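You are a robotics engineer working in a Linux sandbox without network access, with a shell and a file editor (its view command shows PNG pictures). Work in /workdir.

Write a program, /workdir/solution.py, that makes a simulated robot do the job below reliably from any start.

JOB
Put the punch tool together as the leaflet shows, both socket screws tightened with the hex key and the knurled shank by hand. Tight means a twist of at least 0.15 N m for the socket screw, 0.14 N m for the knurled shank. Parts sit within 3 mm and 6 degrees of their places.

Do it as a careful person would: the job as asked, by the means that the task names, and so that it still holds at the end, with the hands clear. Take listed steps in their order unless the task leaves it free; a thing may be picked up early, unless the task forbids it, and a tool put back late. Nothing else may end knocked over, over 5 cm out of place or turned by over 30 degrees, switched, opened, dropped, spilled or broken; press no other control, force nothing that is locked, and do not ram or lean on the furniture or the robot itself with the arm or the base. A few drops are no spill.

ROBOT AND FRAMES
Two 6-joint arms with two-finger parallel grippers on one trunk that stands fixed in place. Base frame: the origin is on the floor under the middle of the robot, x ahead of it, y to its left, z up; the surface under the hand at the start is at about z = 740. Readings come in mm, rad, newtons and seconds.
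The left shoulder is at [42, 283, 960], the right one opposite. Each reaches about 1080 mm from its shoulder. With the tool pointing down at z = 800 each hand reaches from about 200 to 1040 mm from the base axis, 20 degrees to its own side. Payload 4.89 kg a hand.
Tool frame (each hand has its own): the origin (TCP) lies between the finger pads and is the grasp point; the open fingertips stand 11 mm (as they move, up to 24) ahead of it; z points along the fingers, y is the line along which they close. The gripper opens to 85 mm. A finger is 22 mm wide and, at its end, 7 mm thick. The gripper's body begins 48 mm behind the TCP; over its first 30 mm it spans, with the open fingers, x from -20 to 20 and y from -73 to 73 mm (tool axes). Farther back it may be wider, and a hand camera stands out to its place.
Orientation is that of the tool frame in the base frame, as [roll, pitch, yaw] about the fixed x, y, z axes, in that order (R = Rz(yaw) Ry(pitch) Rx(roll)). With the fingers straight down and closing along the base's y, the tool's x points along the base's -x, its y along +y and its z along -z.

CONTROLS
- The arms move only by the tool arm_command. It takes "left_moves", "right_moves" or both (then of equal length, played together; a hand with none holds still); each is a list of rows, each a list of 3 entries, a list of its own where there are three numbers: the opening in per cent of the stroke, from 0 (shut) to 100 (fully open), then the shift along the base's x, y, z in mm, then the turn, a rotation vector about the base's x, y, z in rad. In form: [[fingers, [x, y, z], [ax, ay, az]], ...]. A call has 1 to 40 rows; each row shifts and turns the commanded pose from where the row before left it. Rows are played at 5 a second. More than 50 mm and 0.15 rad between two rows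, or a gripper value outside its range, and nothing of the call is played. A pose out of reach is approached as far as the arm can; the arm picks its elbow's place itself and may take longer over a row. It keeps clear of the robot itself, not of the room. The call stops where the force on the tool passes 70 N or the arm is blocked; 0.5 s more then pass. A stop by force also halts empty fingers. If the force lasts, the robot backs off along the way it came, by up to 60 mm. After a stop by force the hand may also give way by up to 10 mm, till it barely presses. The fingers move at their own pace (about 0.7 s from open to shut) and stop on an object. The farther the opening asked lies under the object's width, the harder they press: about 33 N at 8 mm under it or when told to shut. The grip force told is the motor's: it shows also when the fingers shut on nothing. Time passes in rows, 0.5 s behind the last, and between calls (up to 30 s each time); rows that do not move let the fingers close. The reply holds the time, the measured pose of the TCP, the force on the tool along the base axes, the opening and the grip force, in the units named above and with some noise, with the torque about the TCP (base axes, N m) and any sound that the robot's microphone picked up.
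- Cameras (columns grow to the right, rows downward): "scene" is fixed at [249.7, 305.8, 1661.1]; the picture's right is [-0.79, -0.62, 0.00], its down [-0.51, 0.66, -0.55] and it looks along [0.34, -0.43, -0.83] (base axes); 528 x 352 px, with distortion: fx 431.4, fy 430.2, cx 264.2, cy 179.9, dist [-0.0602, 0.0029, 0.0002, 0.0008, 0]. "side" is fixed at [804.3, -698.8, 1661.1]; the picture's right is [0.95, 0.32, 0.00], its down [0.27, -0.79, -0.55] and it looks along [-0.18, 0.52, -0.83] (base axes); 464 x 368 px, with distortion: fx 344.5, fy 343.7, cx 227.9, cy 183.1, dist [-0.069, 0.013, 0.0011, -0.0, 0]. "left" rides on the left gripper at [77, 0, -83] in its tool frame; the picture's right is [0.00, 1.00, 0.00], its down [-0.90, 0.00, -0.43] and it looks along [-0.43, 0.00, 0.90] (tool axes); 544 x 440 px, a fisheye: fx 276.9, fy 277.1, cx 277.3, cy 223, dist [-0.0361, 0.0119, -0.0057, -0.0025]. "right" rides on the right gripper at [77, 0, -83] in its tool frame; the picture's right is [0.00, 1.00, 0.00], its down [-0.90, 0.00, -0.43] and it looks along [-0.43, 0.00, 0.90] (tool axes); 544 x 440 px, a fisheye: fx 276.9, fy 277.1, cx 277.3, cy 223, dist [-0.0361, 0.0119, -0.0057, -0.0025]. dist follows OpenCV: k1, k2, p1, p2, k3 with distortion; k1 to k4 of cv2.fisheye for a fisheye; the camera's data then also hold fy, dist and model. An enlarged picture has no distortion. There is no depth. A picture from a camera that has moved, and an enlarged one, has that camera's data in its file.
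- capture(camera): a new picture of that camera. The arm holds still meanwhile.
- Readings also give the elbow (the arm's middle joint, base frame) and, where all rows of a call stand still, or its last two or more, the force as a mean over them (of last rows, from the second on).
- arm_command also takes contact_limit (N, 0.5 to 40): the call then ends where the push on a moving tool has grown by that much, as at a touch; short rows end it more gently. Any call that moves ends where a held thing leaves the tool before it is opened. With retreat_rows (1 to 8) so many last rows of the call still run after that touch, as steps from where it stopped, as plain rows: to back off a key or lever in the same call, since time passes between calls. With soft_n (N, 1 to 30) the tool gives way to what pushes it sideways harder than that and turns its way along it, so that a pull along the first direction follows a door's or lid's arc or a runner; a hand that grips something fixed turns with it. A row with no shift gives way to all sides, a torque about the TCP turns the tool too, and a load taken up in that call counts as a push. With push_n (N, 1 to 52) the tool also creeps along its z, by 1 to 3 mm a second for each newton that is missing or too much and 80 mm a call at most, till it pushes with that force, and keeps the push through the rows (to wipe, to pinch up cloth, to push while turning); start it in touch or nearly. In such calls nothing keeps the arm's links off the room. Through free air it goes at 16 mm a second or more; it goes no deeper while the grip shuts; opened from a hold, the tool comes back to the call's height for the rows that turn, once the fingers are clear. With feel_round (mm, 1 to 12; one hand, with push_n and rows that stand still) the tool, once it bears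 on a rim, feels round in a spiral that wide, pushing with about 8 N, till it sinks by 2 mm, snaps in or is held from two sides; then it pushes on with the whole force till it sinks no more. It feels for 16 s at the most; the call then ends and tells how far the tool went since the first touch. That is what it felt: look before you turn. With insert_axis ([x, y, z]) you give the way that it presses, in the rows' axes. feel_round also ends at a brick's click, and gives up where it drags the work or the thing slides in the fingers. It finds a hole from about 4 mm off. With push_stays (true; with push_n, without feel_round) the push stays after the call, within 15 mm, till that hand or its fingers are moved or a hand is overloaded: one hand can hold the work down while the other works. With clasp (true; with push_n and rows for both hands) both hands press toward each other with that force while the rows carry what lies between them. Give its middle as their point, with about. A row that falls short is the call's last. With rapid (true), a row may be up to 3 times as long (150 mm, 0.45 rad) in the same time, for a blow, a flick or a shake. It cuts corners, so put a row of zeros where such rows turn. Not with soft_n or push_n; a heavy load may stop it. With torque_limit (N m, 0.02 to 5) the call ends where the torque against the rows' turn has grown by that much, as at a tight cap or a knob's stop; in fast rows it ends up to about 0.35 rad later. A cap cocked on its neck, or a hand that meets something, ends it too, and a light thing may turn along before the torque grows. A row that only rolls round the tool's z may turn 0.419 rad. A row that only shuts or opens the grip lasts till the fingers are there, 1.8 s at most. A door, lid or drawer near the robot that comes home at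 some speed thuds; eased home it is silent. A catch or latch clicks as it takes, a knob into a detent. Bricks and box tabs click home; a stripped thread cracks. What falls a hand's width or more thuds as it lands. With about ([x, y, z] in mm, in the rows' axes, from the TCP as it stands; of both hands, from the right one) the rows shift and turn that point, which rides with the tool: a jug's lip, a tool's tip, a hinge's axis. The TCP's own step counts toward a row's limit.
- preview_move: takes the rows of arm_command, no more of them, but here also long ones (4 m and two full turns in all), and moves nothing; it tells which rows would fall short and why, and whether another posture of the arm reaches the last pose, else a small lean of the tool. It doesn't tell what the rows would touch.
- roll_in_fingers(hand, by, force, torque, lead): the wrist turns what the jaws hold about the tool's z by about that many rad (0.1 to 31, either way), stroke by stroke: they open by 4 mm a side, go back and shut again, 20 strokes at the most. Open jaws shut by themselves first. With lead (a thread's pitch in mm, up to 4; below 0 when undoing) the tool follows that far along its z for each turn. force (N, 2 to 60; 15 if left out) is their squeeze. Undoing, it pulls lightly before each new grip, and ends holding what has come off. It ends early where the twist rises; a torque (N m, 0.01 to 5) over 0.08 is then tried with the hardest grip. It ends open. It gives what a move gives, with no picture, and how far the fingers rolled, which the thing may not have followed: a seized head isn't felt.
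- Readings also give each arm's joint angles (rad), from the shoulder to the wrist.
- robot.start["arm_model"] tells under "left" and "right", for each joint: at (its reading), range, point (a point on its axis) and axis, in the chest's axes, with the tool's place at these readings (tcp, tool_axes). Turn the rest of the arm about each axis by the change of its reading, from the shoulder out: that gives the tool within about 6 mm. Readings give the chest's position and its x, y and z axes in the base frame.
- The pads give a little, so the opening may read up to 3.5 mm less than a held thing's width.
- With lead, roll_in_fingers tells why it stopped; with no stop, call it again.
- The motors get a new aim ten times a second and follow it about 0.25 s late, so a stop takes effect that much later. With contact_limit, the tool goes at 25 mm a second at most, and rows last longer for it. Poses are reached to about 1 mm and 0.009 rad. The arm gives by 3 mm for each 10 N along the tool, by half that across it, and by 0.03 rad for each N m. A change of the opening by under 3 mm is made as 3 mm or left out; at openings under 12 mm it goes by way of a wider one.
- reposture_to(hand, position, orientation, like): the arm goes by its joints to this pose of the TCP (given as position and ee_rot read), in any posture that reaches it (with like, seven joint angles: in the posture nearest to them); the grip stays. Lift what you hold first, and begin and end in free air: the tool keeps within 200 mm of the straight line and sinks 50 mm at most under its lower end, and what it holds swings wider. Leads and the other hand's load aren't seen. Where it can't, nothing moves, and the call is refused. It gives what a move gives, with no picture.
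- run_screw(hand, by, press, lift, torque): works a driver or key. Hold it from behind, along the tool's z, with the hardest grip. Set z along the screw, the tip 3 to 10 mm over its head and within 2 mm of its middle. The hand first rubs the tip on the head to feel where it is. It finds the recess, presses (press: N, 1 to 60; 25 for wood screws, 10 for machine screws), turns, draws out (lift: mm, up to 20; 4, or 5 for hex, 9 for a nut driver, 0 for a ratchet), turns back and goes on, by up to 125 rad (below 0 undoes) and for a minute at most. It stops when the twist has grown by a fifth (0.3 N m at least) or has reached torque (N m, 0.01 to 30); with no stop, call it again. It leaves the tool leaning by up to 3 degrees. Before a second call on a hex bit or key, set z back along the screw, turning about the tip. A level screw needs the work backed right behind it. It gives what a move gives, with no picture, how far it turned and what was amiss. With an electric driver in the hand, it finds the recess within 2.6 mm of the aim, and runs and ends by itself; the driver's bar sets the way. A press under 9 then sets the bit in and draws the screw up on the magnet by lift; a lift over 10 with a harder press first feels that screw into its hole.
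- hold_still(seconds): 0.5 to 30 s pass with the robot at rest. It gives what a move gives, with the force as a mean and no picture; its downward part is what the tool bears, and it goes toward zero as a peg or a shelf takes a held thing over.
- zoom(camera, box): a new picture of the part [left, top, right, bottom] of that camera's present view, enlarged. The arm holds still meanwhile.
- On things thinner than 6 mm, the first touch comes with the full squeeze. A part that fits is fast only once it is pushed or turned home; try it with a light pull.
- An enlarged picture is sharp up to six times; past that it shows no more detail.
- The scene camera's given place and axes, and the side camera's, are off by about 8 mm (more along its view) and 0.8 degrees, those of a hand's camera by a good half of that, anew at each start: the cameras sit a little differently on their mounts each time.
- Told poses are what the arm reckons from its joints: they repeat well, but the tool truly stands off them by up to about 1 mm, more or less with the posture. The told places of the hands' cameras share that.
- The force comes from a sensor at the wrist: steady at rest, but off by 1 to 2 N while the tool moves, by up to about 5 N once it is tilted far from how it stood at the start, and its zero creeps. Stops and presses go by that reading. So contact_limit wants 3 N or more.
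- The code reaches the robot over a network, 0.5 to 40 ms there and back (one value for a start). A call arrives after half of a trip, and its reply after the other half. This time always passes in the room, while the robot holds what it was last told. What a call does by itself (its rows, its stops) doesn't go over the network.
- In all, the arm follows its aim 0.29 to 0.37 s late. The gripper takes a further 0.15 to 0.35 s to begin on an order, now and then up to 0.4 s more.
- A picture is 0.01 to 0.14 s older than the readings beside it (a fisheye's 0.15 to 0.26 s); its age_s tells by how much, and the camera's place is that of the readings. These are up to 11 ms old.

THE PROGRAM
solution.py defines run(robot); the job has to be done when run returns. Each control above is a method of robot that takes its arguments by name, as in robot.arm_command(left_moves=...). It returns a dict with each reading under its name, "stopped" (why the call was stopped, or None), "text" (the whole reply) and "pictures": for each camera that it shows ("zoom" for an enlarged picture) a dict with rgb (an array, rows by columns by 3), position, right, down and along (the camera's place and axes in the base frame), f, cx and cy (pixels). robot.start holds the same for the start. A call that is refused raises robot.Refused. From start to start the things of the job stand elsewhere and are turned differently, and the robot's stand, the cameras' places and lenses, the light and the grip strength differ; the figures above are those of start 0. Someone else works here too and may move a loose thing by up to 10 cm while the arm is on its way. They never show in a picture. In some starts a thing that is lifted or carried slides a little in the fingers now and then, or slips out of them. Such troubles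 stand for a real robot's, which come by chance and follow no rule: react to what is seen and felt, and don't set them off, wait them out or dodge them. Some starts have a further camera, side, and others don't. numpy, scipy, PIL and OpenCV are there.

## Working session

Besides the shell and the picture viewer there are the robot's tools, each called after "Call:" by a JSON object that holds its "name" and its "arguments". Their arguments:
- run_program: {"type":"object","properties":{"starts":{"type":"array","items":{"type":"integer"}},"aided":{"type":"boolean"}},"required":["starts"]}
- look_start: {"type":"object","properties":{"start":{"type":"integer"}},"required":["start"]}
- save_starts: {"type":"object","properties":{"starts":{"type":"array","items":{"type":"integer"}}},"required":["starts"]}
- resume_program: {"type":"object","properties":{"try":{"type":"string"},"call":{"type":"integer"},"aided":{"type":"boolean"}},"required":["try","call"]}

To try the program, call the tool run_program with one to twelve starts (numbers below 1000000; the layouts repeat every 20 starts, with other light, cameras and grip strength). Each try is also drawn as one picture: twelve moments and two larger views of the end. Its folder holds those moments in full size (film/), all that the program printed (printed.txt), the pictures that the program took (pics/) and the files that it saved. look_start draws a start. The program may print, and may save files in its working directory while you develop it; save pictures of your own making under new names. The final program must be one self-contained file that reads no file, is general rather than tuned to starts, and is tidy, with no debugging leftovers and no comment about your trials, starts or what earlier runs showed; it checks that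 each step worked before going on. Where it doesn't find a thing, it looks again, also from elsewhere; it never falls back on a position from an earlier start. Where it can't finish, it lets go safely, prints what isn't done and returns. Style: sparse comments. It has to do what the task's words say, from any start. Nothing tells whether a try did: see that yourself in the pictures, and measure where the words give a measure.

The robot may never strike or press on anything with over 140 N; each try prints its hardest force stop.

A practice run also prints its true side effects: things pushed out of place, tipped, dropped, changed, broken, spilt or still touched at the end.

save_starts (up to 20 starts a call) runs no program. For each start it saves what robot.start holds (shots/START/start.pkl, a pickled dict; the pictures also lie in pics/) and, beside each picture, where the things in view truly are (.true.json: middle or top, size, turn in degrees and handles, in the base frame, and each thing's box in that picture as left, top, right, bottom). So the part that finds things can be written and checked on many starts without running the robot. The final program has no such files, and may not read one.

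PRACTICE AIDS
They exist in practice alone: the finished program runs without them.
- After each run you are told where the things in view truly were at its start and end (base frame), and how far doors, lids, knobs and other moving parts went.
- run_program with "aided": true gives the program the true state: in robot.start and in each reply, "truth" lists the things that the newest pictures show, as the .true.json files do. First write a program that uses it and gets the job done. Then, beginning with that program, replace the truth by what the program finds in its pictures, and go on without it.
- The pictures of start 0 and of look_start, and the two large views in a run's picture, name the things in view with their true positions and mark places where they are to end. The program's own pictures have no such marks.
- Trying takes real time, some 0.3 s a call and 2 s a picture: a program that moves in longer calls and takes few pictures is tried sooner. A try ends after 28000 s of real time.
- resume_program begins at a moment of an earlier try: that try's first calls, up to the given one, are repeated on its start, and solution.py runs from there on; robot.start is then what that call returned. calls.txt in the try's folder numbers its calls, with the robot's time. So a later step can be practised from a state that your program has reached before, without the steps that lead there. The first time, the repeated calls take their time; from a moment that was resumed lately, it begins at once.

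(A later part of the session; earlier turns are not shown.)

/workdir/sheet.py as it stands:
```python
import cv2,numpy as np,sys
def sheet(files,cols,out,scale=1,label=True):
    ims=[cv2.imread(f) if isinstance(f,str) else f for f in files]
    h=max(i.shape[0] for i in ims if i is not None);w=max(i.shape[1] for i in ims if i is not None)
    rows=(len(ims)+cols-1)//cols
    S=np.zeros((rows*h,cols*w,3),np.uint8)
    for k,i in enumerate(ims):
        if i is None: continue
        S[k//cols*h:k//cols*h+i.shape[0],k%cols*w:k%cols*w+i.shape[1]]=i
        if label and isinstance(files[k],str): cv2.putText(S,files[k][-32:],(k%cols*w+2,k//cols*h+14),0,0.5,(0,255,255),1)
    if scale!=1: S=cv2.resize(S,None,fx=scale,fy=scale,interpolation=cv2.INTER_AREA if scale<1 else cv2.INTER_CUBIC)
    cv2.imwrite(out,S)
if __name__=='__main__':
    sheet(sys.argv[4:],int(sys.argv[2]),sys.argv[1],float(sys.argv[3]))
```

```bash
cd /workdir; grep -v -E '^(left|chest|right_(joint|elbow|ee|open|grip))' runs/008*/printed.txt | cut -c1-260
```

```text
/workdir/runs/008_start3 True 2
((0, 0, 0), (0, 0, 0)) 2 {} -> 3.1 [479.5, -269.4, 830.5] [3.142, 0.002, -3.141] [0.1, 0.0, 0.6] 0.0 None
((0.2, 0, 0), (0, 0, 0)) 2 {} -> 4.2 [479.5, -269.4, 830.6] [3.142, 0.002, -3.141] [0.0, 0.2, 0.7] 0.0 None
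((0.2, 0, 0), (0, 0, 0)) 2 {} -> 5.2 [479.5, -269.4, 830.6] [3.142, 0.002, -3.141] [0.0, 0.4, 0.6] 0.0 None
((0.2, 0, 0), (0, 0, 0)) 2 {} -> 6.3 [480.3, -269.8, 830.5] [3.142, 0.002, -3.141] [-0.2, 0.0, 0.2] 0.0 None
((-0.3, 0, 0), (0, 0, 0)) 2 {} -> 7.3 [480.3, -269.8, 830.5] [3.142, 0.002, -3.141] [-0.2, 0.1, 0.3] 0.0 None
((0, 0.3, 0), (0, 0, 0)) 2 {} -> 8.4 [479.4, -269.4, 830.6] [3.142, 0.002, -3.141] [0.2, -0.1, 0.0] 0.0 None
((0, 0.3, 0), (0, 0, 0)) 2 {} -> 9.5 [479.8, -268.4, 830.8] [3.142, 0.002, -3.141] [-0.3, -0.1, 0.0] 0.0 None
((0, -0.6, 0), (0, 0, 0)) 2 {} -> 10.5 [479.4, -269.4, 830.7] [3.142, 0.002, -3.141] [0.1, -0.2, 0.2] 0.0 None
((0, 0, -10), (0, 0, 0)) 2 {} -> 11.6 [479.5, -269.4, 820.9] [3.142, 0.002, -3.141] [-0.2, 0.2, 0.8] 0.0 None
((0, 0, -10), (0, 0, 0)) 2 {} -> 12.6 [479.7, -269.3, 810.4] [3.142, 0.002, -3.141] [0.4, 0.1, 0.3] 0.0 None
((0, 0, -10), (0, 0, 0)) 2 {} -> 13.7 [479.9, -269.3, 800.7] [3.142, 0.002, -3.141] [-0.2, -0.3, 0.9] 0.0 None
((0, 0, 30), (0, 0, 0)) 2 {} -> 14.8 [479.8, -269.1, 830.5] [3.142, 0.002, -3.141] [-0.2, -0.2, -0.4] 0.0 None
((0, 0, 0), (0, 0, 0)) 2 {} -> 15.8 [479.7, -269.1, 830.4] [3.142, 0.002, -3.141] [-0.2, -0.3, -0.4] 0.0 None
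((0, 0, 0), (0, 0, 0)) 2 {} -> 16.9 [479.7, -269.1, 830.5] [3.142, 0.002, -3.141] [-0.3, -0.3, -0.4] 0.0 None
((0, 0, 0), (0.003, 0, 0)) 2 {} -> 17.9 [479.7, -269.1, 830.4] [3.142, 0.002, -3.141] [-0.3, -0.2, -0.6] 0.0 None
((0, 0, 0), (0, 0, 0.003)) 2 {} -> 19.0 [479.7, -269.1, 830.5] [3.142, 0.002, -3.141] [-0.2, -0.3, -0.5] 0.0 None
((0, 0, 0), (0, 0, -0.003)) 2 {} -> 20.0 [479.7, -269.1, 830.5] [3.142, 0.002, -3.141] [-0.2, -0.2, -0.6] 0.0 None
((0, 0, -28), (0, 0, 0)) 2 {} -> 21.1 [479.6, -269.1, 774.4] [3.142, 0.0, -3.141] [-0.1, 0.2, 0.5] 0.0 None
((0, 0, -5), (0, 0, 0)) 4 {'contact_limit': 4} -> 22.6 [480.1, -269.3, 763.9] [3.142, 0.0, -3.141] [0.2, 0.1, 0.6] 0.0 stopped in row 4 (right hand): the force on the tool changed by as much as was asked; the commanded pose now lies on the row's line, as far a
time_s: 22.6
right_position: [480.1, -269.3, 763.9]
right_contact_force: [0.2, 0.1, 0.6]
right_ft_torque: [-0.02, 0.03, 0.0]
right joints allow a turn about the tool's z of: [2.967, -2.967]
stopped in row 4 (right hand): the force on the tool changed by as much as was asked; the commanded pose now lies on the row's line, as far along as the tool got
((0, 0, 0), (0, 0, 0)) 3 {} -> 23.8 [480.0, -269.3, 763.9] [3.142, 0.002, -3.141] [0.2, 0.0, 0.7] 0.0 None
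time_s: 23.8
right_position: [480.0, -269.3, 763.9]
right_contact_force: [0.2, 0.0, 0.7]
right_mean force: [0.05, -0.08, 0.9]
right_ft_torque: [0.0, 0.04, 0.0]
right joints allow a turn about the tool's z of: [2.967, -2.967]
((0, 0, 8), (0, 0, 0)) 1 {} -> 24.7 [479.7, -269.2, 771.3] [3.142, 0.002, -3.141] [-0.1, 0.1, -0.7] 0.0 None
((0, 0, -2), (0, 0, 0)) 10 {'contact_limit': 4} -> 26.4 [479.7, -269.2, 763.6] [3.142, 0.0, -3.141] [0.5, 0.2, 1.1] 0.0 stopped in row 6 (right hand): the force on the tool changed by as much as was asked; the commanded pose now lies on the row's line, as far 
((0, 0, 0), (0, 0, 0)) 3 {} -> 27.7 [479.7, -269.2, 763.6] [3.142, 0.002, -3.141] [0.5, 0.1, 0.6] 0.0 None
((0, 0, 8), (0, 0, 0)) 1 {} -> 28.6 [479.8, -269.2, 771.5] [3.142, 0.002, -3.141] [-0.1, -0.1, 0.0] 0.0 None
((0, 0, -1), (0, 0, 0)) 20 {'contact_limit': 4} -> 31.1 [480.0, -269.2, 763.8] [3.142, 0.0, -3.141] [0.3, -0.3, 0.8] 0.0 stopped in row 10 (right hand): the force on the tool changed by as much as was asked; the commanded pose now lies on the row's line, as fa
((0, 0, 0), (0, 0, 0)) 3 {} -> 32.4 [480.0, -269.2, 763.8] [3.142, 0.002, -3.141] [-0.1, -0.2, 0.6] 0.0 None
((0, 0, 8), (0, 0, 0)) 1 {} -> 33.2 [479.8, -269.2, 771.8] [3.142, 0.002, -3.141] [0.0, 0.2, -0.4] 0.0 None
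((0, 0, -0.5), (0, 0, 0)) 40 {'contact_limit': 3} -> 37.5 [479.8, -269.2, 763.9] [3.142, 0.002, -3.141] [0.3, 0.0, 0.6] 0.0 stopped in row 19 (right hand): the force on the tool changed by as much as was asked; the commanded pose now lies on the row's line, as
((0, 0, 0), (0, 0, 0)) 3 {} -> 38.8 [479.8, -269.2, 763.9] [3.142, 0.002, -3.141] [0.0, -0.1, 0.5] 0.0 None
((0, 0, 8), (0, 0, 0)) 1 {} -> 39.6 [479.5, -269.2, 771.1] [3.142, 0.002, -3.141] [0.4, 0.0, -0.2] 0.0 None
((0, 0, 0), (0, 0, 0)) 15 {'push_n': 20} -> 43.3 [479.7, -269.0, 763.7] [3.142, 0.0, -3.141] [-5.0, -0.4, 20.3] 0.0 None
time_s: 43.3
right_position: [479.7, -269.0, 763.7]
right_contact_force: [-5.0, -0.4, 20.3]
right_mean force: [-4.21, -0.39, 18.13]
right_ft_torque: [-0.05, 0.15, -0.01]
right joints allow a turn about the tool's z of: [2.967, -2.967]
((0, 0, 0), (0, 0, 0)) 3 {} -> 44.6 [479.7, -269.0, 763.7] [3.142, 0.0, -3.141] [-4.9, -0.6, 20.4] 0.0 None
((0, 0, 20), (0, 0, 0)) 1 {} -> 45.4 [479.5, -269.0, 776.8] [3.142, 0.002, -3.141] [-0.1, 0.4, -0.7] 0.0 None
((0, 0, 0), (0, 0, 0)) 1 {} -> 46.7 [479.5, -269.0, 776.9] [3.142, 0.002, -3.141] [-0.2, 0.2, -0.5] 16.8 None
((0, 0, -1), (0, 0, 0)) 30 {'contact_limit': 4} -> 50.4 [479.6, -269.2, 764.0] [3.142, 0.0, -3.141] [-0.2, 0.0, 1.1] 16.8 stopped in row 16 (right hand): the force on the tool changed by as much as was asked; the commanded pose now lies on the row's line, as f
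((0, 0, 8), (0, 0, 0)) 1 {} -> 51.3 [479.6, -269.1, 771.4] [3.142, 0.002, -3.141] [-0.1, 0.0, -0.5] 16.8 None
((0, 0, 0), (0, 0, 0)) 1 {} -> 52.5 [479.4, -269.0, 772.8] [3.142, 0.002, -3.141] [0.1, -0.1, -0.6] 26.0 None
((0, 0, -1), (0, 0, 0)) 30 {'contact_limit': 4} -> 55.2 [479.9, -269.0, 763.7] [3.142, 0.002, -3.141] [0.3, -0.1, 0.1] 26.0 stopped in row 10 (right hand): the force on the tool changed by as much as was asked; the commanded pose now lies on the row's line, as
((0, 0, 8), (0, 0, 0)) 1 {} -> 56.0 [479.8, -269.2, 771.5] [3.142, 0.002, -3.141] [-0.3, 0.5, -0.5] 26.0 None
((0, 0, 0), (0, 0, 0)) 1 {} -> 57.3 [479.8, -269.2, 771.5] [3.142, 0.002, -3.141] [-0.1, 0.0, -0.7] 38.0 None
((0, 0, -1), (0, 0, 0)) 30 {'contact_limit': 4} -> 60.1 [479.7, -269.1, 762.9] [3.142, 0.002, -3.141] [-0.1, 0.2, 0.2] 38.0 stopped in row 11 (right hand): the force on the tool changed by as much as was asked; the commanded pose now lies on the row's line, as
((0, 0, 8), (0, 0, 0)) 1 {} -> 60.9 [479.5, -269.3, 770.3] [3.142, 0.002, -3.141] [-0.3, 0.0, -0.1] 38.0 None
((0, 0, 0), (0, 0, 0)) 1 {} -> 62.4 [479.6, -269.3, 770.3] [3.142, 0.002, -3.141] [-0.2, -0.1, -0.2] 60.0 None
((0, 0, -1), (0, 0, 0)) 30 {'contact_limit': 4} -> 65.7 [479.7, -269.1, 758.6] [3.142, 0.0, -3.141] [0.3, 0.5, 0.8] 60.0 stopped in row 14 (right hand): the force on the tool changed by as much as was asked; the commanded pose now lies on the row's line, as fa
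((0, 0, 8), (0, 0, 0)) 1 {} -> 66.6 [479.7, -269.2, 766.5] [3.142, 0.002, -3.141] [-0.4, 0.2, -0.2] 60.0 None
{'stopped': None, 'text': 'right hand would fall short: row 1 (row 1: joint 3 at its end (1 is at the shoulder); short by 306.0 mm and 0.0 rad; no clear posture reaches the last pose from here)', 'right hand would fall short': 'row 1 (row 1: joint 3 at its end
```

```bash
cd /workdir && ls && wc -l src/* dev.py explib.py && cat src/a_geometry.py src/b_parts.py
```

```text
cal0.py
dev.py
explib.py
leaflet.png
mount3.pkl
pics
runs
sheet.py
shots
solution.py
src
start0
t1.py
t2.py
t3.py
  150 src/a_geometry.py
   44 src/b_parts.py
  170 src/c_vision.py
  112 src/d_survey.py
   56 dev.py
   34 explib.py
  566 total
"""Assembles the punch tool. Lengths are in mm, angles in rad, poses are 4 x 4 matrices."""
import itertools

import cv2
import numpy as np
from numpy.linalg import inv, norm
from scipy import fft
from scipy.spatial.transform import Rotation

PI = np.pi
X, Y, Z = np.eye(3)
HANDS = ('left', 'right')
TABLE = 740.0


# ---------------------------------------------------------------- geometry

def pose(place=(0, 0, 0), turn=(0, 0, 0)):
    T = np.eye(4)
    T[:3, :3] = cv2.Rodrigues(np.array(turn, float))[0]
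    T[:3, 3] = place
    return T


def apply(T, points):
    return np.asarray(points, float) @ T[:3, :3].T + T[:3, 3]


def unit(v):
    return v / (norm(v, axis=-1, keepdims=True) + 1e-12)


def frame(place, z, x=X):
    """The pose with this z axis whose x axis is nearest to x."""
    z = unit(np.asarray(z, float))
    y = np.cross(z, x)
    y = unit(y if norm(y) > 1e-6 else np.cross(z, np.roll(x, 1)))
    T = pose(place)
    T[:3, :3] = np.c_[np.cross(y, z), y, z]
    return T


def turn_between(A, B):
    return Rotation.from_matrix(B[:3, :3] @ A[:3, :3].T).as_rotvec()


def turned_about(point, turn):
    return pose(point, turn) @ pose(-np.asarray(point, float))


def heading(angle):
    return np.array([np.cos(angle), np.sin(angle), 0.0])


def angle_between(a, b):
    return np.arctan2(norm(np.cross(a, b)), a @ b)


def steps(a, b, step):
    n = max(1, int(round(abs(b - a) / step)))
    return a + (b - a) * (np.arange(n) + 0.5) / n


def outside(q):
    return norm(np.maximum(q, 0), axis=-1) + np.minimum(q.max(-1), 0)


class Box:
    def __init__(self, low, high, at=None):
        self.half = (np.array(high, float) - low) / 2
        self.at = (pose() if at is None else at) @ pose(low + self.half)
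        self.back = inv(self.at)

    def distance(self, points):
        return outside(abs(apply(self.back, points)) - self.half)

    def edges(self, eye, step):
        points, tangents = [], []
        for i, a, b in itertools.product(range(3), (-1, 1), (-1, 1)):
            along = np.eye(3)[i]
            s = steps(-self.half[i], self.half[i], 2.5 * step)[:, None]
            points.append(np.roll([0, a, b], i) * self.half + s * along)
            tangents.append(0 * s + along)
        return apply(self.at, np.vstack(points)), np.vstack(tangents) @ self.at[:3, :3].T


class Cylinder:
    """Along z. A negative chamfer flares outward, as at the mouth of a hole."""

    def __init__(self, radius, low, high, chamfer=0.0, at=None):
        self.radius, self.low, self.high, self.chamfer = radius, low, high, chamfer
        self.half = np.array([radius, radius, (high - low) / 2])
        self.at = (pose() if at is None else at) @ pose(Z * (low + high) / 2)
        self.back = inv(self.at)

    def distance(self, points):
        p = apply(self.back, points)
        side = np.hypot(p[..., 0], p[..., 1]) - self.radius
        end = abs(p[..., 2]) - self.half[2]
        if self.chamfer < 0:
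            return np.maximum(np.minimum(side, (side - end + self.chamfer) * 0.707), end - 2)
        plain = outside(np.stack([side, end], -1))
        return np.maximum(plain, (side + end + self.chamfer) * 0.707)

    def edges(self, eye, step):
        r, h, c = self.radius, self.half[2], self.chamfer
        rings = [(r - c, h), (r, h - abs(c))] if abs(c) > 0.35 else [(r - c / 2, h - abs(c) / 2)]
        t = steps(0, 2 * PI, min(0.3, step / r))
        out, along = np.c_[np.cos(t), np.sin(t), 0 * t], np.c_[-np.sin(t), np.cos(t), 0 * t]
        points = [out * radius + Z * z * side for radius, z in rings for side in (-1, 1)]
        tangents = [along] * len(points)
        e = apply(self.back, eye)
        if c >= 0 and norm(e[:2]) > r:
            s = steps(c - h, h - c, step)[:, None]
            for side in (-1, 1):
                angle = np.arctan2(e[1], e[0]) + side * np.arccos(r / norm(e[:2]))
                points.append(r * heading(angle) + s * Z)
                tangents.append(0 * s + Z)
        return apply(self.at, np.vstack(points)), np.vstack(tangents) @ self.at[:3, :3].T


def hole(radius, low, high, x=0.0, y=0.0, chamfer=0.01):
    return Cylinder(radius, low, high, -chamfer, pose((x, y, 0)))


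class Shape:
    def __init__(self, name, solids, holes=(), colour=None):
        self.name, self.solids, self.holes, self.colour = name, solids, list(holes), colour
        signs = np.array(list(itertools.product((-1, 1), repeat=3)))
        self.corners = [apply(s.at, signs * s.half) for s in solids]
        self.low, self.high = np.min(self.corners, (0, 1)), np.max(self.corners, (0, 1))
        self.middle = (self.low + self.high) / 2
        self.size = self.high - self.low
        self.round = all(isinstance(s, Cylinder) and s.at[2, 2] == 1 for s in solids)
        self.step = float(np.clip(norm(self.size) / 60, 0.8, 1.5))

    def distance(self, points, hollow=False):
        d = np.min([s.distance(points) for s in self.solids], 0)
        for h in self.holes if hollow else ():
            d = np.maximum(d, -h.distance(points))
        return d

    def outline(self, eye, step=None):
        """Points on the edges that show from the eye, with their tangents and weights."""
        found = [s.edges(eye, step or self.step) for s in self.solids + self.holes]
        points, tangents = (np.vstack(v) for v in zip(*found))
        sight = unit(eye - points)
        rays = points[:, None] + sight[:, None] * np.geomspace(0.5, 60, 14)[:, None]
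        seen = self.distance(rays, hollow=True).min(1) > -0.03
        return points[seen], tangents[seen], norm(np.cross(sight, tangents), axis=1)[seen]


# ---------------------------------------------------------------- the parts

def pair(radius, low, high, x, y, chamfer=0.01):
    return [hole(radius, low, high, x, side * y, chamfer) for side in (-1, 1)]


BASE = Shape('base', [Box((-42, -105, 0), (42, 105, 28))],
             pair(8.15, 6, 28, -8, 82, 1) + pair(10.15, 14, 28, -8, 48, 1)
             + pair(4.15, 14, 28, 20, 48, 1) + pair(4.15, 14, 28, 20, 18, 1), 'grey')
DOWEL = Shape('dowel pin', [Cylinder(4, 0, 38, 1)], colour='grey')
BUTTON = Shape('die button', [Cylinder(10, 0, 24, 1)], [hole(4.5, 0, 24)], 'grey')
STRIPPER = Shape('stripper plate', [Box((-27, -62, 13), (27, 62, 19)), Box((3, -62, 0), (27, 62, 13))],
                 pair(5, 13, 19, -13, 48) + pair(4.3, 0, 19, 15, 48) + pair(4.3, 0, 19, 15, 18), 'grey')
SCREW = Shape('socket screw', [Cylinder(3.9, 0, 27, 0.3), Cylinder(6.5, 27, 35, 0.3)], [hole(3.2, 31, 35)], 'grey')
PILLAR = Shape('guide pillar', [Cylinder(8, 0, 110, 2)], colour='grey')
SPRING = Shape('die spring', [Cylinder(12.8, 0, 41)], [hole(8.75, 0, 41)], 'red')
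BUSH = Shape('guide bush', [Cylinder(14, 0, 4, 0.5), Cylinder(11, 3, 24, 0.5)], [hole(8.2, 0, 24, chamfer=0.5)], 'gold')
BAR = Shape('punch bar', [Box((-15, -100, 0), (15, 100, 12))],
            pair(11.2, 0, 12, 0, 82, 1) + pair(4.5, 0, 12, 0, 48, 1), 'grey')
PUNCH = Shape('round punch', [Cylinder(4, 0, 42), Cylinder(7, 42, 50, 0.5)], colour='gold')
HEAD = Shape('head plate', [Box((-15, -100, 0), (15, 100, 7)), Cylinder(4.9, 6, 19, 1)], pair(8.7, 0, 7, 0, 82), 'blue')
SHANK = Shape('knurled shank', [Cylinder(13, 0, 34, 1.5)], colour='grey')
RACK = Shape('rack', [Box((-45, -100, 0), (45, 100, 32)), Box((-45, -118, 0), (45, 118, 12))],
             [hole(5.2, 14, 32, x, y) for x in (-25, 25) for y in (-75, -25, 25, 75) if min(x, y) < 0]
             + [hole(9.2, 14, 32, 25, y) for y in (25, 75)])


def fingertip(opening):
    """How far the fingertips stand ahead of the TCP."""
    return np.sqrt(57 ** 2 - (opening / 2 - 5) ** 2) - 32.8


def gripper(opening):
    h, t = opening / 2, fingertip(opening)
    finger = [((-11, h, t - 38), (11, h + 7, t)), ((-7.5, h + 7, t - 40), (7.5, h + 13, t - 6)),
              ((-15, h, t - 46), (15, h + 20, t - 38)), ((-16, h - 2, t - 60), (16, h + 33, t - 46)),
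              ((-20, 0.6 * h, t - 76), (20, min(76, h + 46), t - 60)),
              ((-20, 0, -103), (20, min(76, h + 63), min(-50, t - 74)))]
    solids = [Box(low, high, pose(turn=Z * side)) for side in (0, PI) for low, high in finger]
    return Shape('gripper', solids + [Box((-20, -30, -70), (20, 30, -48)), Cylinder(39, -215, -103),
                                      Box((-58, -17, -126), (-33, 17, -86)), Box((62, -18, -122), (92, 18, -85)),
                                      Box((36, -18, -130), (101, 18, -102))])
```

```bash
cd /workdir && cat src/c_vision.py src/d_survey.py
```

```text
# ---------------------------------------------------------------- pictures

def sample(image, pixels):
    flat = pixels.reshape(-1, pixels.shape[-2], 2).astype(np.float32)
    values = cv2.remap(image, flat, None, cv2.INTER_LINEAR)
    return values.reshape(pixels.shape[:-1] + image.shape[2:])


def blur(image, sigma):
    return cv2.GaussianBlur(image, (0, 0), sigma)


def doubled(normals):
    """Directions at twice their angle, so that light-to-dark equals dark-to-light."""
    a, b = normals[..., 0], normals[..., 1]
    return np.stack([a * a - b * b, 2 * a * b], -1)


def chroma(image):
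    """Red over green and green over blue, as logarithms: shadows hardly change them."""
    return -np.diff(np.log(image.astype(np.float32) + 5), axis=-1)


def edge_field(rgb, sigma):
    """At each pixel the edge's direction (doubled) times a strength that saturates at 1."""
    image = blur(rgb.astype(np.float32), sigma)
    level = 8 * (blur(image, 8) + 15)
    mix = np.float32([[1 / 3, 1 / 3, 1 / 3], [0.9, 0, -0.9], [0.4, -0.8, 0.4]])
    gx, gy = (cv2.transform(cv2.Sobel(image, -1, *d) / level, mix) for d in ((1, 0), (0, 1)))
    xx, yy, xy = (gx * gx).sum(2), (gy * gy).sum(2), (gx * gy).sum(2)
    size = np.sqrt(xx + yy)
    return np.dstack([xx - yy, 2 * xy]) / (size * (size + 0.025) + 4e-4)[..., None]


def tint(colour, off_wood):
    """From 0 to 1, how well a chroma, taken relative to the bench's wood, suits a colour."""
    a, b = off_wood[..., 0], off_wood[..., 1]
    rules = {'grey': lambda: np.minimum(-(a + b) / 0.28 - 0.15, 3.5 + (a + b) / 0.25),
             'blue': lambda: -(a + b) / 0.4 - 1.4,
             'red': lambda: (a - np.maximum(b, 0)) / 0.3 - 0.2,
             'gold': lambda: b / 0.3 - 0.25,
             'wood': lambda: 1.5 - abs(a + b) / 0.15}
    return np.clip(rules[colour](), 0, 1)


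class View:
    """A picture from a hand camera; mount holds that camera's measured offset."""

    def __init__(self, picture, mount, screens=()):
        self.rgb = np.asarray(picture['rgb'])
        self.told = pose(picture['position'])
        axes = np.c_[picture['right'], picture['down'], picture['along']]
        self.told[:3, :3] = Rotation.from_matrix(axes).as_matrix()
        self.focal = np.array([picture['f'], picture.get('fy', picture['f'])], float)
        self.centre = np.array([picture['cx'], picture['cy']], float)
        self.fisheye = picture['dist'] if picture.get('model') == 'fisheye' else None
        self.mount, self.screens, self.fields = mount, list(screens), {}

    @property
    def camera(self):
        return self.told @ pose(self.mount[:3], self.mount[3:])

    @property
    def eye(self):
        return self.camera[:3, 3]

    def project(self, points):
        p = apply(inv(self.camera), points)
        if self.fisheye is None:
            return p[..., :2] / np.maximum(p[..., 2:], 1) * self.focal + self.centre
        r = norm(p[..., :2], axis=-1, keepdims=True) + 1e-9
        t = np.minimum(np.arctan2(r, p[..., 2:]), 1.4)
        bent = t * np.polyval([*self.fisheye[::-1], 1], t * t)
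        return p[..., :2] / r * bent * self.focal + self.centre

    def scale(self, point):
        """Pixels for each mm at that point."""
        side = unit(np.cross(point - self.eye, self.camera[:3, 1]))
        return norm(self.project(point + side) - self.project(point))

    def shows(self, points, others=()):
        pixels = self.project(points)
        seen = ((pixels > 3) & (pixels < np.array(self.rgb.shape[1::-1]) - 4)).all(-1)
        along = 1 + np.linspace(0, 1, 60)[:, None] ** 1.3 * (norm(self.eye - points, axis=1)[:, None, None] - 45)
        rays = points[:, None] + unit(self.eye - points)[:, None] * along
        width = norm(points - points.mean(0), axis=1).max() + 3
        for shape, at in itertools.chain(self.screens, others):
            back = inv(at)
            near = shape.distance(apply(back, rays.mean(0))) < width
            if near.any():
                seen &= shape.distance(apply(back, rays[:, near]), hollow=True).min(1) > -0.3
        return seen

    def field(self, sigma=0.0):
        """The edge field, smoothed by sigma pixels."""
        if 0 not in self.fields:
            self.fields[0] = edge_field(self.rgb, 1.0 if self.fisheye is None else 0.6)
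        key = round(2 * sigma) / 2
        if key not in self.fields:
            self.fields[key] = blur(self.fields[0], key)
        return self.fields[key]

    def trace(self, shape, at, others=None, step=None):
        """The shape's visible edges: points in its own frame, pixels, normals and weights."""
        local, tangents, weights = shape.outline(apply(inv(at), self.eye), step)
        if others is not None and len(local):
            seen = self.shows(apply(at, local), others)
            local, tangents, weights = local[seen], tangents[seen], weights[seen]
        pixels = self.project(apply(at, local))
        along = unit(self.project(apply(at, local + 0.1 * tangents)) - pixels)
        return local, pixels, along[:, ::-1] * [1, -1], weights


def nearest_edges(view, pixels, normals, reach):
    """How far along each normal the best edge lies, and how clear it is."""
    step = max(0.5, reach / 10)
    offsets = np.arange(-20, 21) * step
    field = sample(view.field(step / 2 if step > 1 else 0), pixels[:, None] + normals[:, None] * offsets[:, None])
    answer = np.maximum((field * doubled(normals)[:, None]).sum(-1), 0)
    a, b, c = answer[:, :-2], answer[:, 1:-1], answer[:, 2:]
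    worth = b * (b >= a) * (b > c) * np.exp(-0.5 * (offsets[1:-1] / reach) ** 2)
    best = np.arange(len(pixels)), worth.argmax(1)
    fine = (a[best] - c[best]) / (2 * (a[best] - 2 * b[best] + c[best]) - 1e-9)
    return offsets[1:-1][best[1]] + step * np.clip(fine, -1, 1), worth[best]


def refine(shape, start, views, spread, reach=2.0, others=(), axes=None, mount=None, slack=0.25):
    """Fits a pose to the edges in the views; returns it with the share of edges that agree.

    spread holds the expected error of start along and about the given axes. With mount,
    the camera's offset is fitted too, in place."""
    axes = pose(apply(start, shape.middle)) if axes is None else axes
    inner = inv(axes) @ start
    origin = np.zeros(6) if mount is None else mount.copy()
    sigma = np.r_[spread, [] if mount is None else [4, 4, 7, 0.012, 0.012, 0.012]]
    n = len(sigma)
    q = np.zeros(n + 2 * len(views))
    scales = [v.scale(apply(start, shape.middle)) for v in views]

    def posed(q):
        d = q[:n] * sigma
        if mount is not None:
            mount[:] = origin + d[6:]
        return axes @ pose(d[:3], d[3:6]) @ inner

    score = 0.0
    for stage in np.geomspace(reach, 0.35, 3 if reach < 3 else 5):
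        traces = [v.trace(shape, posed(q), others) for v in views]
        for _ in range(4):
            H, g, agree, total = np.eye(len(q)), -q.copy(), 0.0, 10.0
            for k, (view, scale, (local, _, normals, weights)) in enumerate(zip(views, scales, traces)):
                if len(local) < 5:
                    continue
                own = slice(n + 2 * k, n + 2 * k + 2)
                J = np.zeros((len(local), len(q)))
                nudged = [view.project(apply(posed(q + 1e-3 * e), local)) for e in np.eye(len(q))[:n]]
                pixels = view.project(apply(posed(q), local))
                J[:, :n] = ((np.array(nudged) - pixels) * normals).sum(-1).T / (1e-3 * scale)
                J[:, own] = normals * slack
                width = max(stage * scale, 1.2)
                gap, clear = nearest_edges(view, pixels + q[own] * slack * scale, normals, width)
                w = weights * clear * min(1.0, 60 / weights.sum()) / (0.8 * width / scale) ** 2
                H += J.T @ (J * w[:, None])
                g += J.T @ (w * gap / scale)
                agree, total = agree + weights @ clear, total + weights.sum()
            q += np.linalg.solve(H, g)
            score = agree / total
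    return posed(q), score


class Survey:
    """Joins overlapping views into maps of the bench at any height, and finds shapes in them."""
    CELL = 1.5
    CORNER = np.array([200.0, -720.0])
    CELLS = (540, 860)

    def __init__(self, views):
        self.views, self.maps = views, {}
        self.grid = np.moveaxis(np.indices(self.CELLS), 0, -1) * self.CELL + self.CORNER
        self.free = [self.unscreened(v) for v in views]
        self.wood = [self.wood_of(v, free) for v, free in zip(views, self.free)]
        wood = (tint('wood', self.at(TABLE)[1]) > 0.7).astype(np.uint8)
        wood = cv2.morphologyEx(wood, cv2.MORPH_OPEN, np.ones((15, 15), np.uint8))
        self.bench = cv2.morphologyEx(wood, cv2.MORPH_CLOSE, np.ones((81, 81), np.uint8), borderValue=0)

    @staticmethod
    def unscreened(view):
        hidden = np.ones(view.rgb.shape[:2], np.uint8)
        cv2.circle(hidden, tuple(view.centre.astype(int).tolist()), int(0.92 * view.focal[0]), 0, -1)
        for shape, at in view.screens:
            for corners in shape.corners[:13]:
                cv2.fillConvexPoly(hidden, cv2.convexHull(view.project(apply(at, corners)).astype(np.int32)), 1)
        return 1 - cv2.dilate(hidden, np.ones((11, 11), np.uint8), borderValue=1).astype(np.float32)

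    def flatten(self, view, free, height):
        eye = view.eye
        low, high = ((eye[:2] + side * 1.2 * (eye[2] - height) - self.CORNER) / self.CELL for side in (-1, 1))
        part = tuple(slice(int(np.clip(a, 0, n - 9)), int(np.clip(b, 9, n))) for a, b, n in zip(low, high, self.CELLS))
        spots = self.grid[part]
        pixels = view.project(np.dstack([spots, np.full(spots.shape[:2], height)]))
        slant = norm(spots - eye[:2], axis=2) / (eye[2] - height)
        weight = np.maximum(2 * blur(sample(free, pixels), 3) - 1, 0) / (0.3 + slant ** 2) ** 2
        return part, sample(view.rgb, pixels), weight.astype(np.float32)

    def wood_of(self, view, free):
        _, rgb, weight = self.flatten(view, free, TABLE)
        values = chroma(blur(rgb, 1))[weight > 1]
        warmth = values.sum(1)
        return np.median(values[warmth > np.percentile(warmth, 80) - 0.2], 0)

    def at(self, height):
        """The edge field and the chroma relative to wood on a level plane."""
        height = 2 * round(height / 2)
        if height not in self.maps:
            total = np.zeros(self.CELLS + (5,), np.float32)
            total[...] = [0, 0, -2e-4, -2e-4, 1e-3]
            for view, free, wood in zip(self.views, self.free, self.wood):
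                part, rgb, weight = self.flatten(view, free, height)
                layers = np.dstack([edge_field(rgb, 0.5), chroma(rgb) - wood, np.ones_like(weight)])
                total[part] += layers * weight[..., None]
            self.maps[height] = total[..., :2] / total[..., 4:], total[..., 2:4] / total[..., 4:]
        return self.maps[height]

    def template(self, shape, rest, half):
        """The shape from straight above: its edge field, and its body against its surround."""
        back = inv(rest)
        points, tangents, weights = shape.outline(apply(back, Z * 1e5))
        points, tangents = apply(rest, points), unit((tangents @ rest[:3, :3].T)[:, :2])
        spots = (np.moveaxis(np.indices((2 * half + 1,) * 2), 0, -1) - half) * self.CELL
        top = points[:, 2].max()
        levels = top - np.arange(0.5, 20, 2)
        body = np.min([shape.distance(apply(back, np.dstack([spots, np.full(spots.shape[:2], z)])), hollow=True)
                       for z in levels], 0) < 0
        ring = (cv2.dilate(body.astype(np.uint8), np.ones((9, 9), np.uint8)) > 0) & ~body
        lying = shape.round and abs(rest[2, 2]) < 0.7
        weights = weights * (lying | (points[:, 2] > top - 14))
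        height = apply(rest, shape.middle)[2] if lying else weights @ points[:, 2] / weights.sum()
        return points[:, :2], tangents, weights / weights.sum(), np.float32(body / body.sum() - 0.7 * ring / ring.sum()), height

    def find(self, shape, rest, count=1, span=2 * PI):
        """The likeliest (score, pose) of a shape that rests so, anywhere and turned any way."""
        rest = pose(-apply(rest, shape.middle) * (X + Y)) @ rest
        reach = norm((abs(rest[:3, :3]) @ shape.size)[:2]) / 2
        half = int(reach / self.CELL) + 6
        points, tangents, weights, body, height = self.template(shape, rest, half)
        field, colour = self.at(height)
        layers = np.dstack([blur(field, 0.8), tint(shape.colour, colour) if shape.colour else 0 * field[..., 0]])
        layers = cv2.copyMakeBorder(layers, *[half] * 4, cv2.BORDER_CONSTANT)
        best, best_yaw = np.full(self.CELLS, -1.0), np.zeros(self.CELLS)
        for yaw in [0] if shape.round and abs(rest[2, 2]) > 0.99 else steps(-span / 2, span / 2, max(0.04, 4.5 / reach)):
            R = pose(turn=Z * yaw)[:2, :2]
            kernel = np.zeros(body.shape + (3,), np.float32)
            i, j = np.round(points @ R.T / self.CELL + half).astype(int).T
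            np.add.at(kernel[..., :2], (i, j), doubled(tangents @ R.T) * [1, -1] * weights[:, None])
            kernel[..., 2] = cv2.warpAffine(body, cv2.getRotationMatrix2D((half, half), np.degrees(yaw), 1), body.shape)
            score = cv2.matchTemplate(layers, kernel, cv2.TM_CCORR)
            best_yaw[score > best] = yaw
            best = np.maximum(best, score)
        found = []
        for _ in range(count):
            cell = np.unravel_index(best.argmax(), self.CELLS)
            found.append((best[cell], pose((*self.grid[cell], 0), Z * best_yaw[cell]) @ rest))
            cv2.circle(best, (int(cell[1]), int(cell[0])), int(0.9 * reach / self.CELL), -1, -1)
        return found

    def on_bench(self, point):
        cell = np.clip((point[:2] - self.CORNER) / self.CELL, 0, np.array(self.CELLS) - 1).astype(int)
        return bool(self.bench[tuple(cell)])


def resting(shape, floor=TABLE):
    """The ways in which a part can rest on a level surface: upright, lying, upside down."""
    upright = pose(Z * floor)
    if not shape.round:
        return [upright]
    first, last = shape.solids[0], shape.solids[-1]
    span = last.low if last.radius > first.radius else last.high - first.high * (first is not last)
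    lying = pose(turn=Y * (PI / 2 - np.arctan2(last.radius - first.radius, span)))
    lying[2, 3] = floor - apply(lying, shape.corners)[..., 2].min()
    return [upright, lying, pose(Z * (floor + shape.size[2]), Y * PI)]
```

```bash
cd /workdir && cat dev.py sheet.py && cat solution.py | head -80
```

```text
import json,glob,cv2,pickle,sys,time,numpy as np
from sheet import sheet
np.set_printoptions(precision=2,suppress=True,linewidth=170)
for _f in sorted(glob.glob('/workdir/src/[a-y]_*.py')): exec(compile(open(_f).read(),_f,'exec'))
def load(f):
    c=json.load(open(f[:-3]+'json'))
    c={k:(np.array(v) if isinstance(v,list) else v) for k,v in c.items()}
    c['rgb']=cv2.imread(f)[:,:,::-1].copy(); c['file']=f
    return c
def truth(s):
    seen={}
    for f in glob.glob(f'/workdir/shots/{s%20}/pics/*.true.json'):
        for t in json.load(open(f))['things']:
            t.pop('box',None); seen[(t['name'],tuple(t['centre']))]=t
    return [seen[k] for k in sorted(seen)]
def overlay(v,items,crop=True,size=400,gamma=0.75):
    us=[v.trace(s,T,())[1] for s,T in items];U=np.vstack(us)
    if crop and len(U):
        c=(U.max(0)+U.min(0))/2;w=(U.max(0)-U.min(0)).max()*1.2+20
    else: c=np.array(v.rgb.shape[1::-1])/2;w=v.rgb.shape[1]
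    k=size/w;M=np.array([[k,0,size/2-k*c[0]],[0,k,size/2-k*c[1]]])
    im=cv2.warpAffine((255*(v.rgb[:,:,::-1]/255.)**gamma).astype(np.uint8),M,(size,size),flags=cv2.INTER_CUBIC)
    for u in U@M[:,:2].T+M[:,2]:
        i,j=np.round(u).astype(int)
        if 0<=i<size and 0<=j<size: im[j,i]=(0,255,0)
    return im
def show(T): return '%s z%s x%s'%(T[:3,3].round(2),np.array2string(T[:3,2],precision=3),np.array2string(T[:3,0],precision=3))
def raw_score(s,T,vs):
    a=b=0
    for v in vs:
        l,u,n,w=v.trace(s,T,())
        a+=w@(sample(v.field(1),u)*doubled(n)).sum(-1);b+=w.sum()
    return a/b
def dims(make,d0,T,vs,spread,reach=4,rng=(2,.8,.4)):
    d=np.array(d0,float)
    T,s=refine(make(*d),T,vs,spread,reach)
    for r in rng:
        for i in range(len(d)):
            c=[d+np.eye(len(d))[i]*e for e in np.linspace(-r,r,17) if d[i]+e>0.01 or d0[i]<=0]
            d=max(c,key=lambda e:raw_score(make(*e),T,vs))
        T,s=refine(make(*d),T,vs,spread,r)
    print(make(*d).name,d,show(T),round(s,2))
    return make(*d),T
def tool_of(c):
    T=pose(c['position']);T[:3,:3]=np.c_[c['right'],c['down'],c['along']]
    return T@inv(frame((76.5,0,-83),(-.43,0,.903),Y))
def survey_views(s):
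    d=f'/workdir/runs/007_start{s}';dw=[t['centre'] for t in truth(s) if t['name']=='dowel pin']
    B=np.array([dw[0][0]-57,min(v[1] for v in dw)-290,740.])
    fs=sorted(glob.glob(d+'/pics/*zoom.png'));M={}
    for k,h in ((0,'right'),(4,'left')):
        m=np.zeros(6);refine(BASE,pose(B),[View(load(f),m) for f in fs[k:k+4]],[8,8,5,.002,.002,.03],6,mount=m);M[h]=m
    vs=[]
    for f in [f for f in sorted(glob.glob(d+'/pics/*.png')) if '000_' not in f][:12]:
        c=load(f);vs.append(View(c,M['left' if 'left' in f else 'right'],[(gripper(85),tool_of(c))]))
    return vs,B
import cv2,numpy as np,sys
def sheet(files,cols,out,scale=1,label=True):
    ims=[cv2.imread(f) if isinstance(f,str) else f for f in files]
    h=max(i.shape[0] for i in ims if i is not None);w=max(i.shape[1] for i in ims if i is not None)
    rows=(len(ims)+cols-1)//cols
    S=np.zeros((rows*h,cols*w,3),np.uint8)
    for k,i in enumerate(ims):
        if i is None: continue
        S[k//cols*h:k//cols*h+i.shape[0],k%cols*w:k%cols*w+i.shape[1]]=i
        if label and isinstance(files[k],str): cv2.putText(S,files[k][-32:],(k%cols*w+2,k//cols*h+14),0,0.5,(0,255,255),1)
    if scale!=1: S=cv2.resize(S,None,fx=scale,fy=scale,interpolation=cv2.INTER_AREA if scale<1 else cv2.INTER_CUBIC)
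    cv2.imwrite(out,S)
if __name__=='__main__':
    sheet(sys.argv[4:],int(sys.argv[2]),sys.argv[1],float(sys.argv[3]))
import numpy as np, cv2, pickle
from scipy.spatial.transform import Rotation as Rot
DOWN=Rot.from_euler('xyz',[np.pi,0,np.pi])
def project(c,P):
    P=np.atleast_2d(np.array(P,float))-c['position']
    X=P@np.array(c['right']);Y=P@np.array(c['down']);Z=P@np.array(c['along'])
    fy=c.get('fy',c['f'])
    if c.get('model')=='fisheye':
        r=np.hypot(X,Y)+1e-9;t=np.arctan2(r,Z);k=c['dist']
        td=t*(1+k[0]*t**2+k[1]*t**4+k[2]*t**6+k[3]*t**8)
        return np.c_[c['cx']+c['f']*td*X/r,c['cy']+fy*td*Y/r]
    x=X/Z;y=Y/Z
    if 'dist' in c:
        k=c['dist'];r2=x*x+y*y;g=1+k[0]*r2+k[1]*r2**2+k[4]*r2**3
        x,y=x*g+2*k[2]*x*y+k[3]*(r2+2*x*x),y*g+k[2]*(r2+2*y*y)+2*k[3]*x*y
    return np.c_[c['cx']+c['f']*x,c['cy']+fy*y]
class X:
    def __init__(s,robot):
        s.robot=robot;s.r=robot.start;s.cam=dict(robot.start['pictures'])
    def go(s,h,p,R=DOWN,op=100,**k):
        r=s.r; p0=np.array(r[h+'_position']); R0=Rot.from_euler('xyz',r[h+'_ee_rot'])
        d=np.array(p)-p0; w=(R*R0.inv()).as_rotvec()
        n=int(max(np.linalg.norm(d)/45,np.linalg.norm(w)/0.14))+1
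        s.r=s.robot.arm_command(**{h+'_moves':[[op,list(d/n),list(w/n)]]*n},**k)
        if s.r['stopped']: print('STOP',s.r['stopped'])
    def cap(s,c):
        s.cam[c]=s.robot.capture(camera=c)['pictures'][c]; return s.cam[c]
    def zoom(s,c,P,rad):
        cam=s.cam[c]
        u=project(cam,P)[0]; d=np.linalg.norm(np.array(P)-cam['position']); h=cam['f']*rad/d
        H,W=cam['rgb'].shape[:2]
        b=[max(0,u[0]-h),max(0,u[1]-h),min(W,u[0]+h),min(H,u[1]+h)]
        r=s.robot.zoom(camera=c,box=[int(round(v)) for v in b])
        return r['pictures']['zoom']
def run(robot):
    import os
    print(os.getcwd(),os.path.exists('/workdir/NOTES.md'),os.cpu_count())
    x=X(robot);h='right'
    def mv(rows,op=0,**k):
        r=x.r=robot.arm_command(right_moves=[[op,list(map(float,a)),list(map(float,b))] for a,b in rows],**k)
        print(rows[0],len(rows),k,'->',r['time_s'],r[h+'_position'],r[h+'_ee_rot'],r[h+'_contact_force'],r[h+'_opening'],r['stopped'])
        return r
    O=(0,0,0)
    x.go(h,[480,-270,830],op=0)
    mv([(O,O)]*2)
    for d in ((.2,0,0),(.2,0,0),(.2,0,0),(-.3,0,0),(0,.3,0),(0,.3,0),(0,-.6,0),(0,0,-10),(0,0,-10),(0,0,-10),(0,0,30),O,O):
        mv([(d,O),(O,O)])
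    for d in ((.003,0,0),(0,0,.003),(0,0,-.003)):
        mv([(O,d),(O,O)])
    mv([((0,0,-28),O)]*2)
    for st,lim in ((5,4),(2,4),(1,4),(.5,3)):
        r=mv([((0,0,-st),O)]*int(20/st),contact_limit=lim)
        if st==5: print(r['text'])
        r=mv([(O,O)]*3)
        if st==5: print(r['text'])
        mv([((0,0,8),O)])
    r=mv([(O,O)]*15,push_n=20);print(r['text'])
    mv([(O,O)]*3)
    mv([((0,0,20),O)])
    for op in (20,30,45,70):
        mv([(O,O)]*1,op=op)
        mv([((0,0,-1),O)]*30,op=op,contact_limit=4)
        mv([((0,0,8),O)],op=op)
    print(robot.preview_move(right_moves=[[0,[800,0,0],[0,0,0]]]))
```

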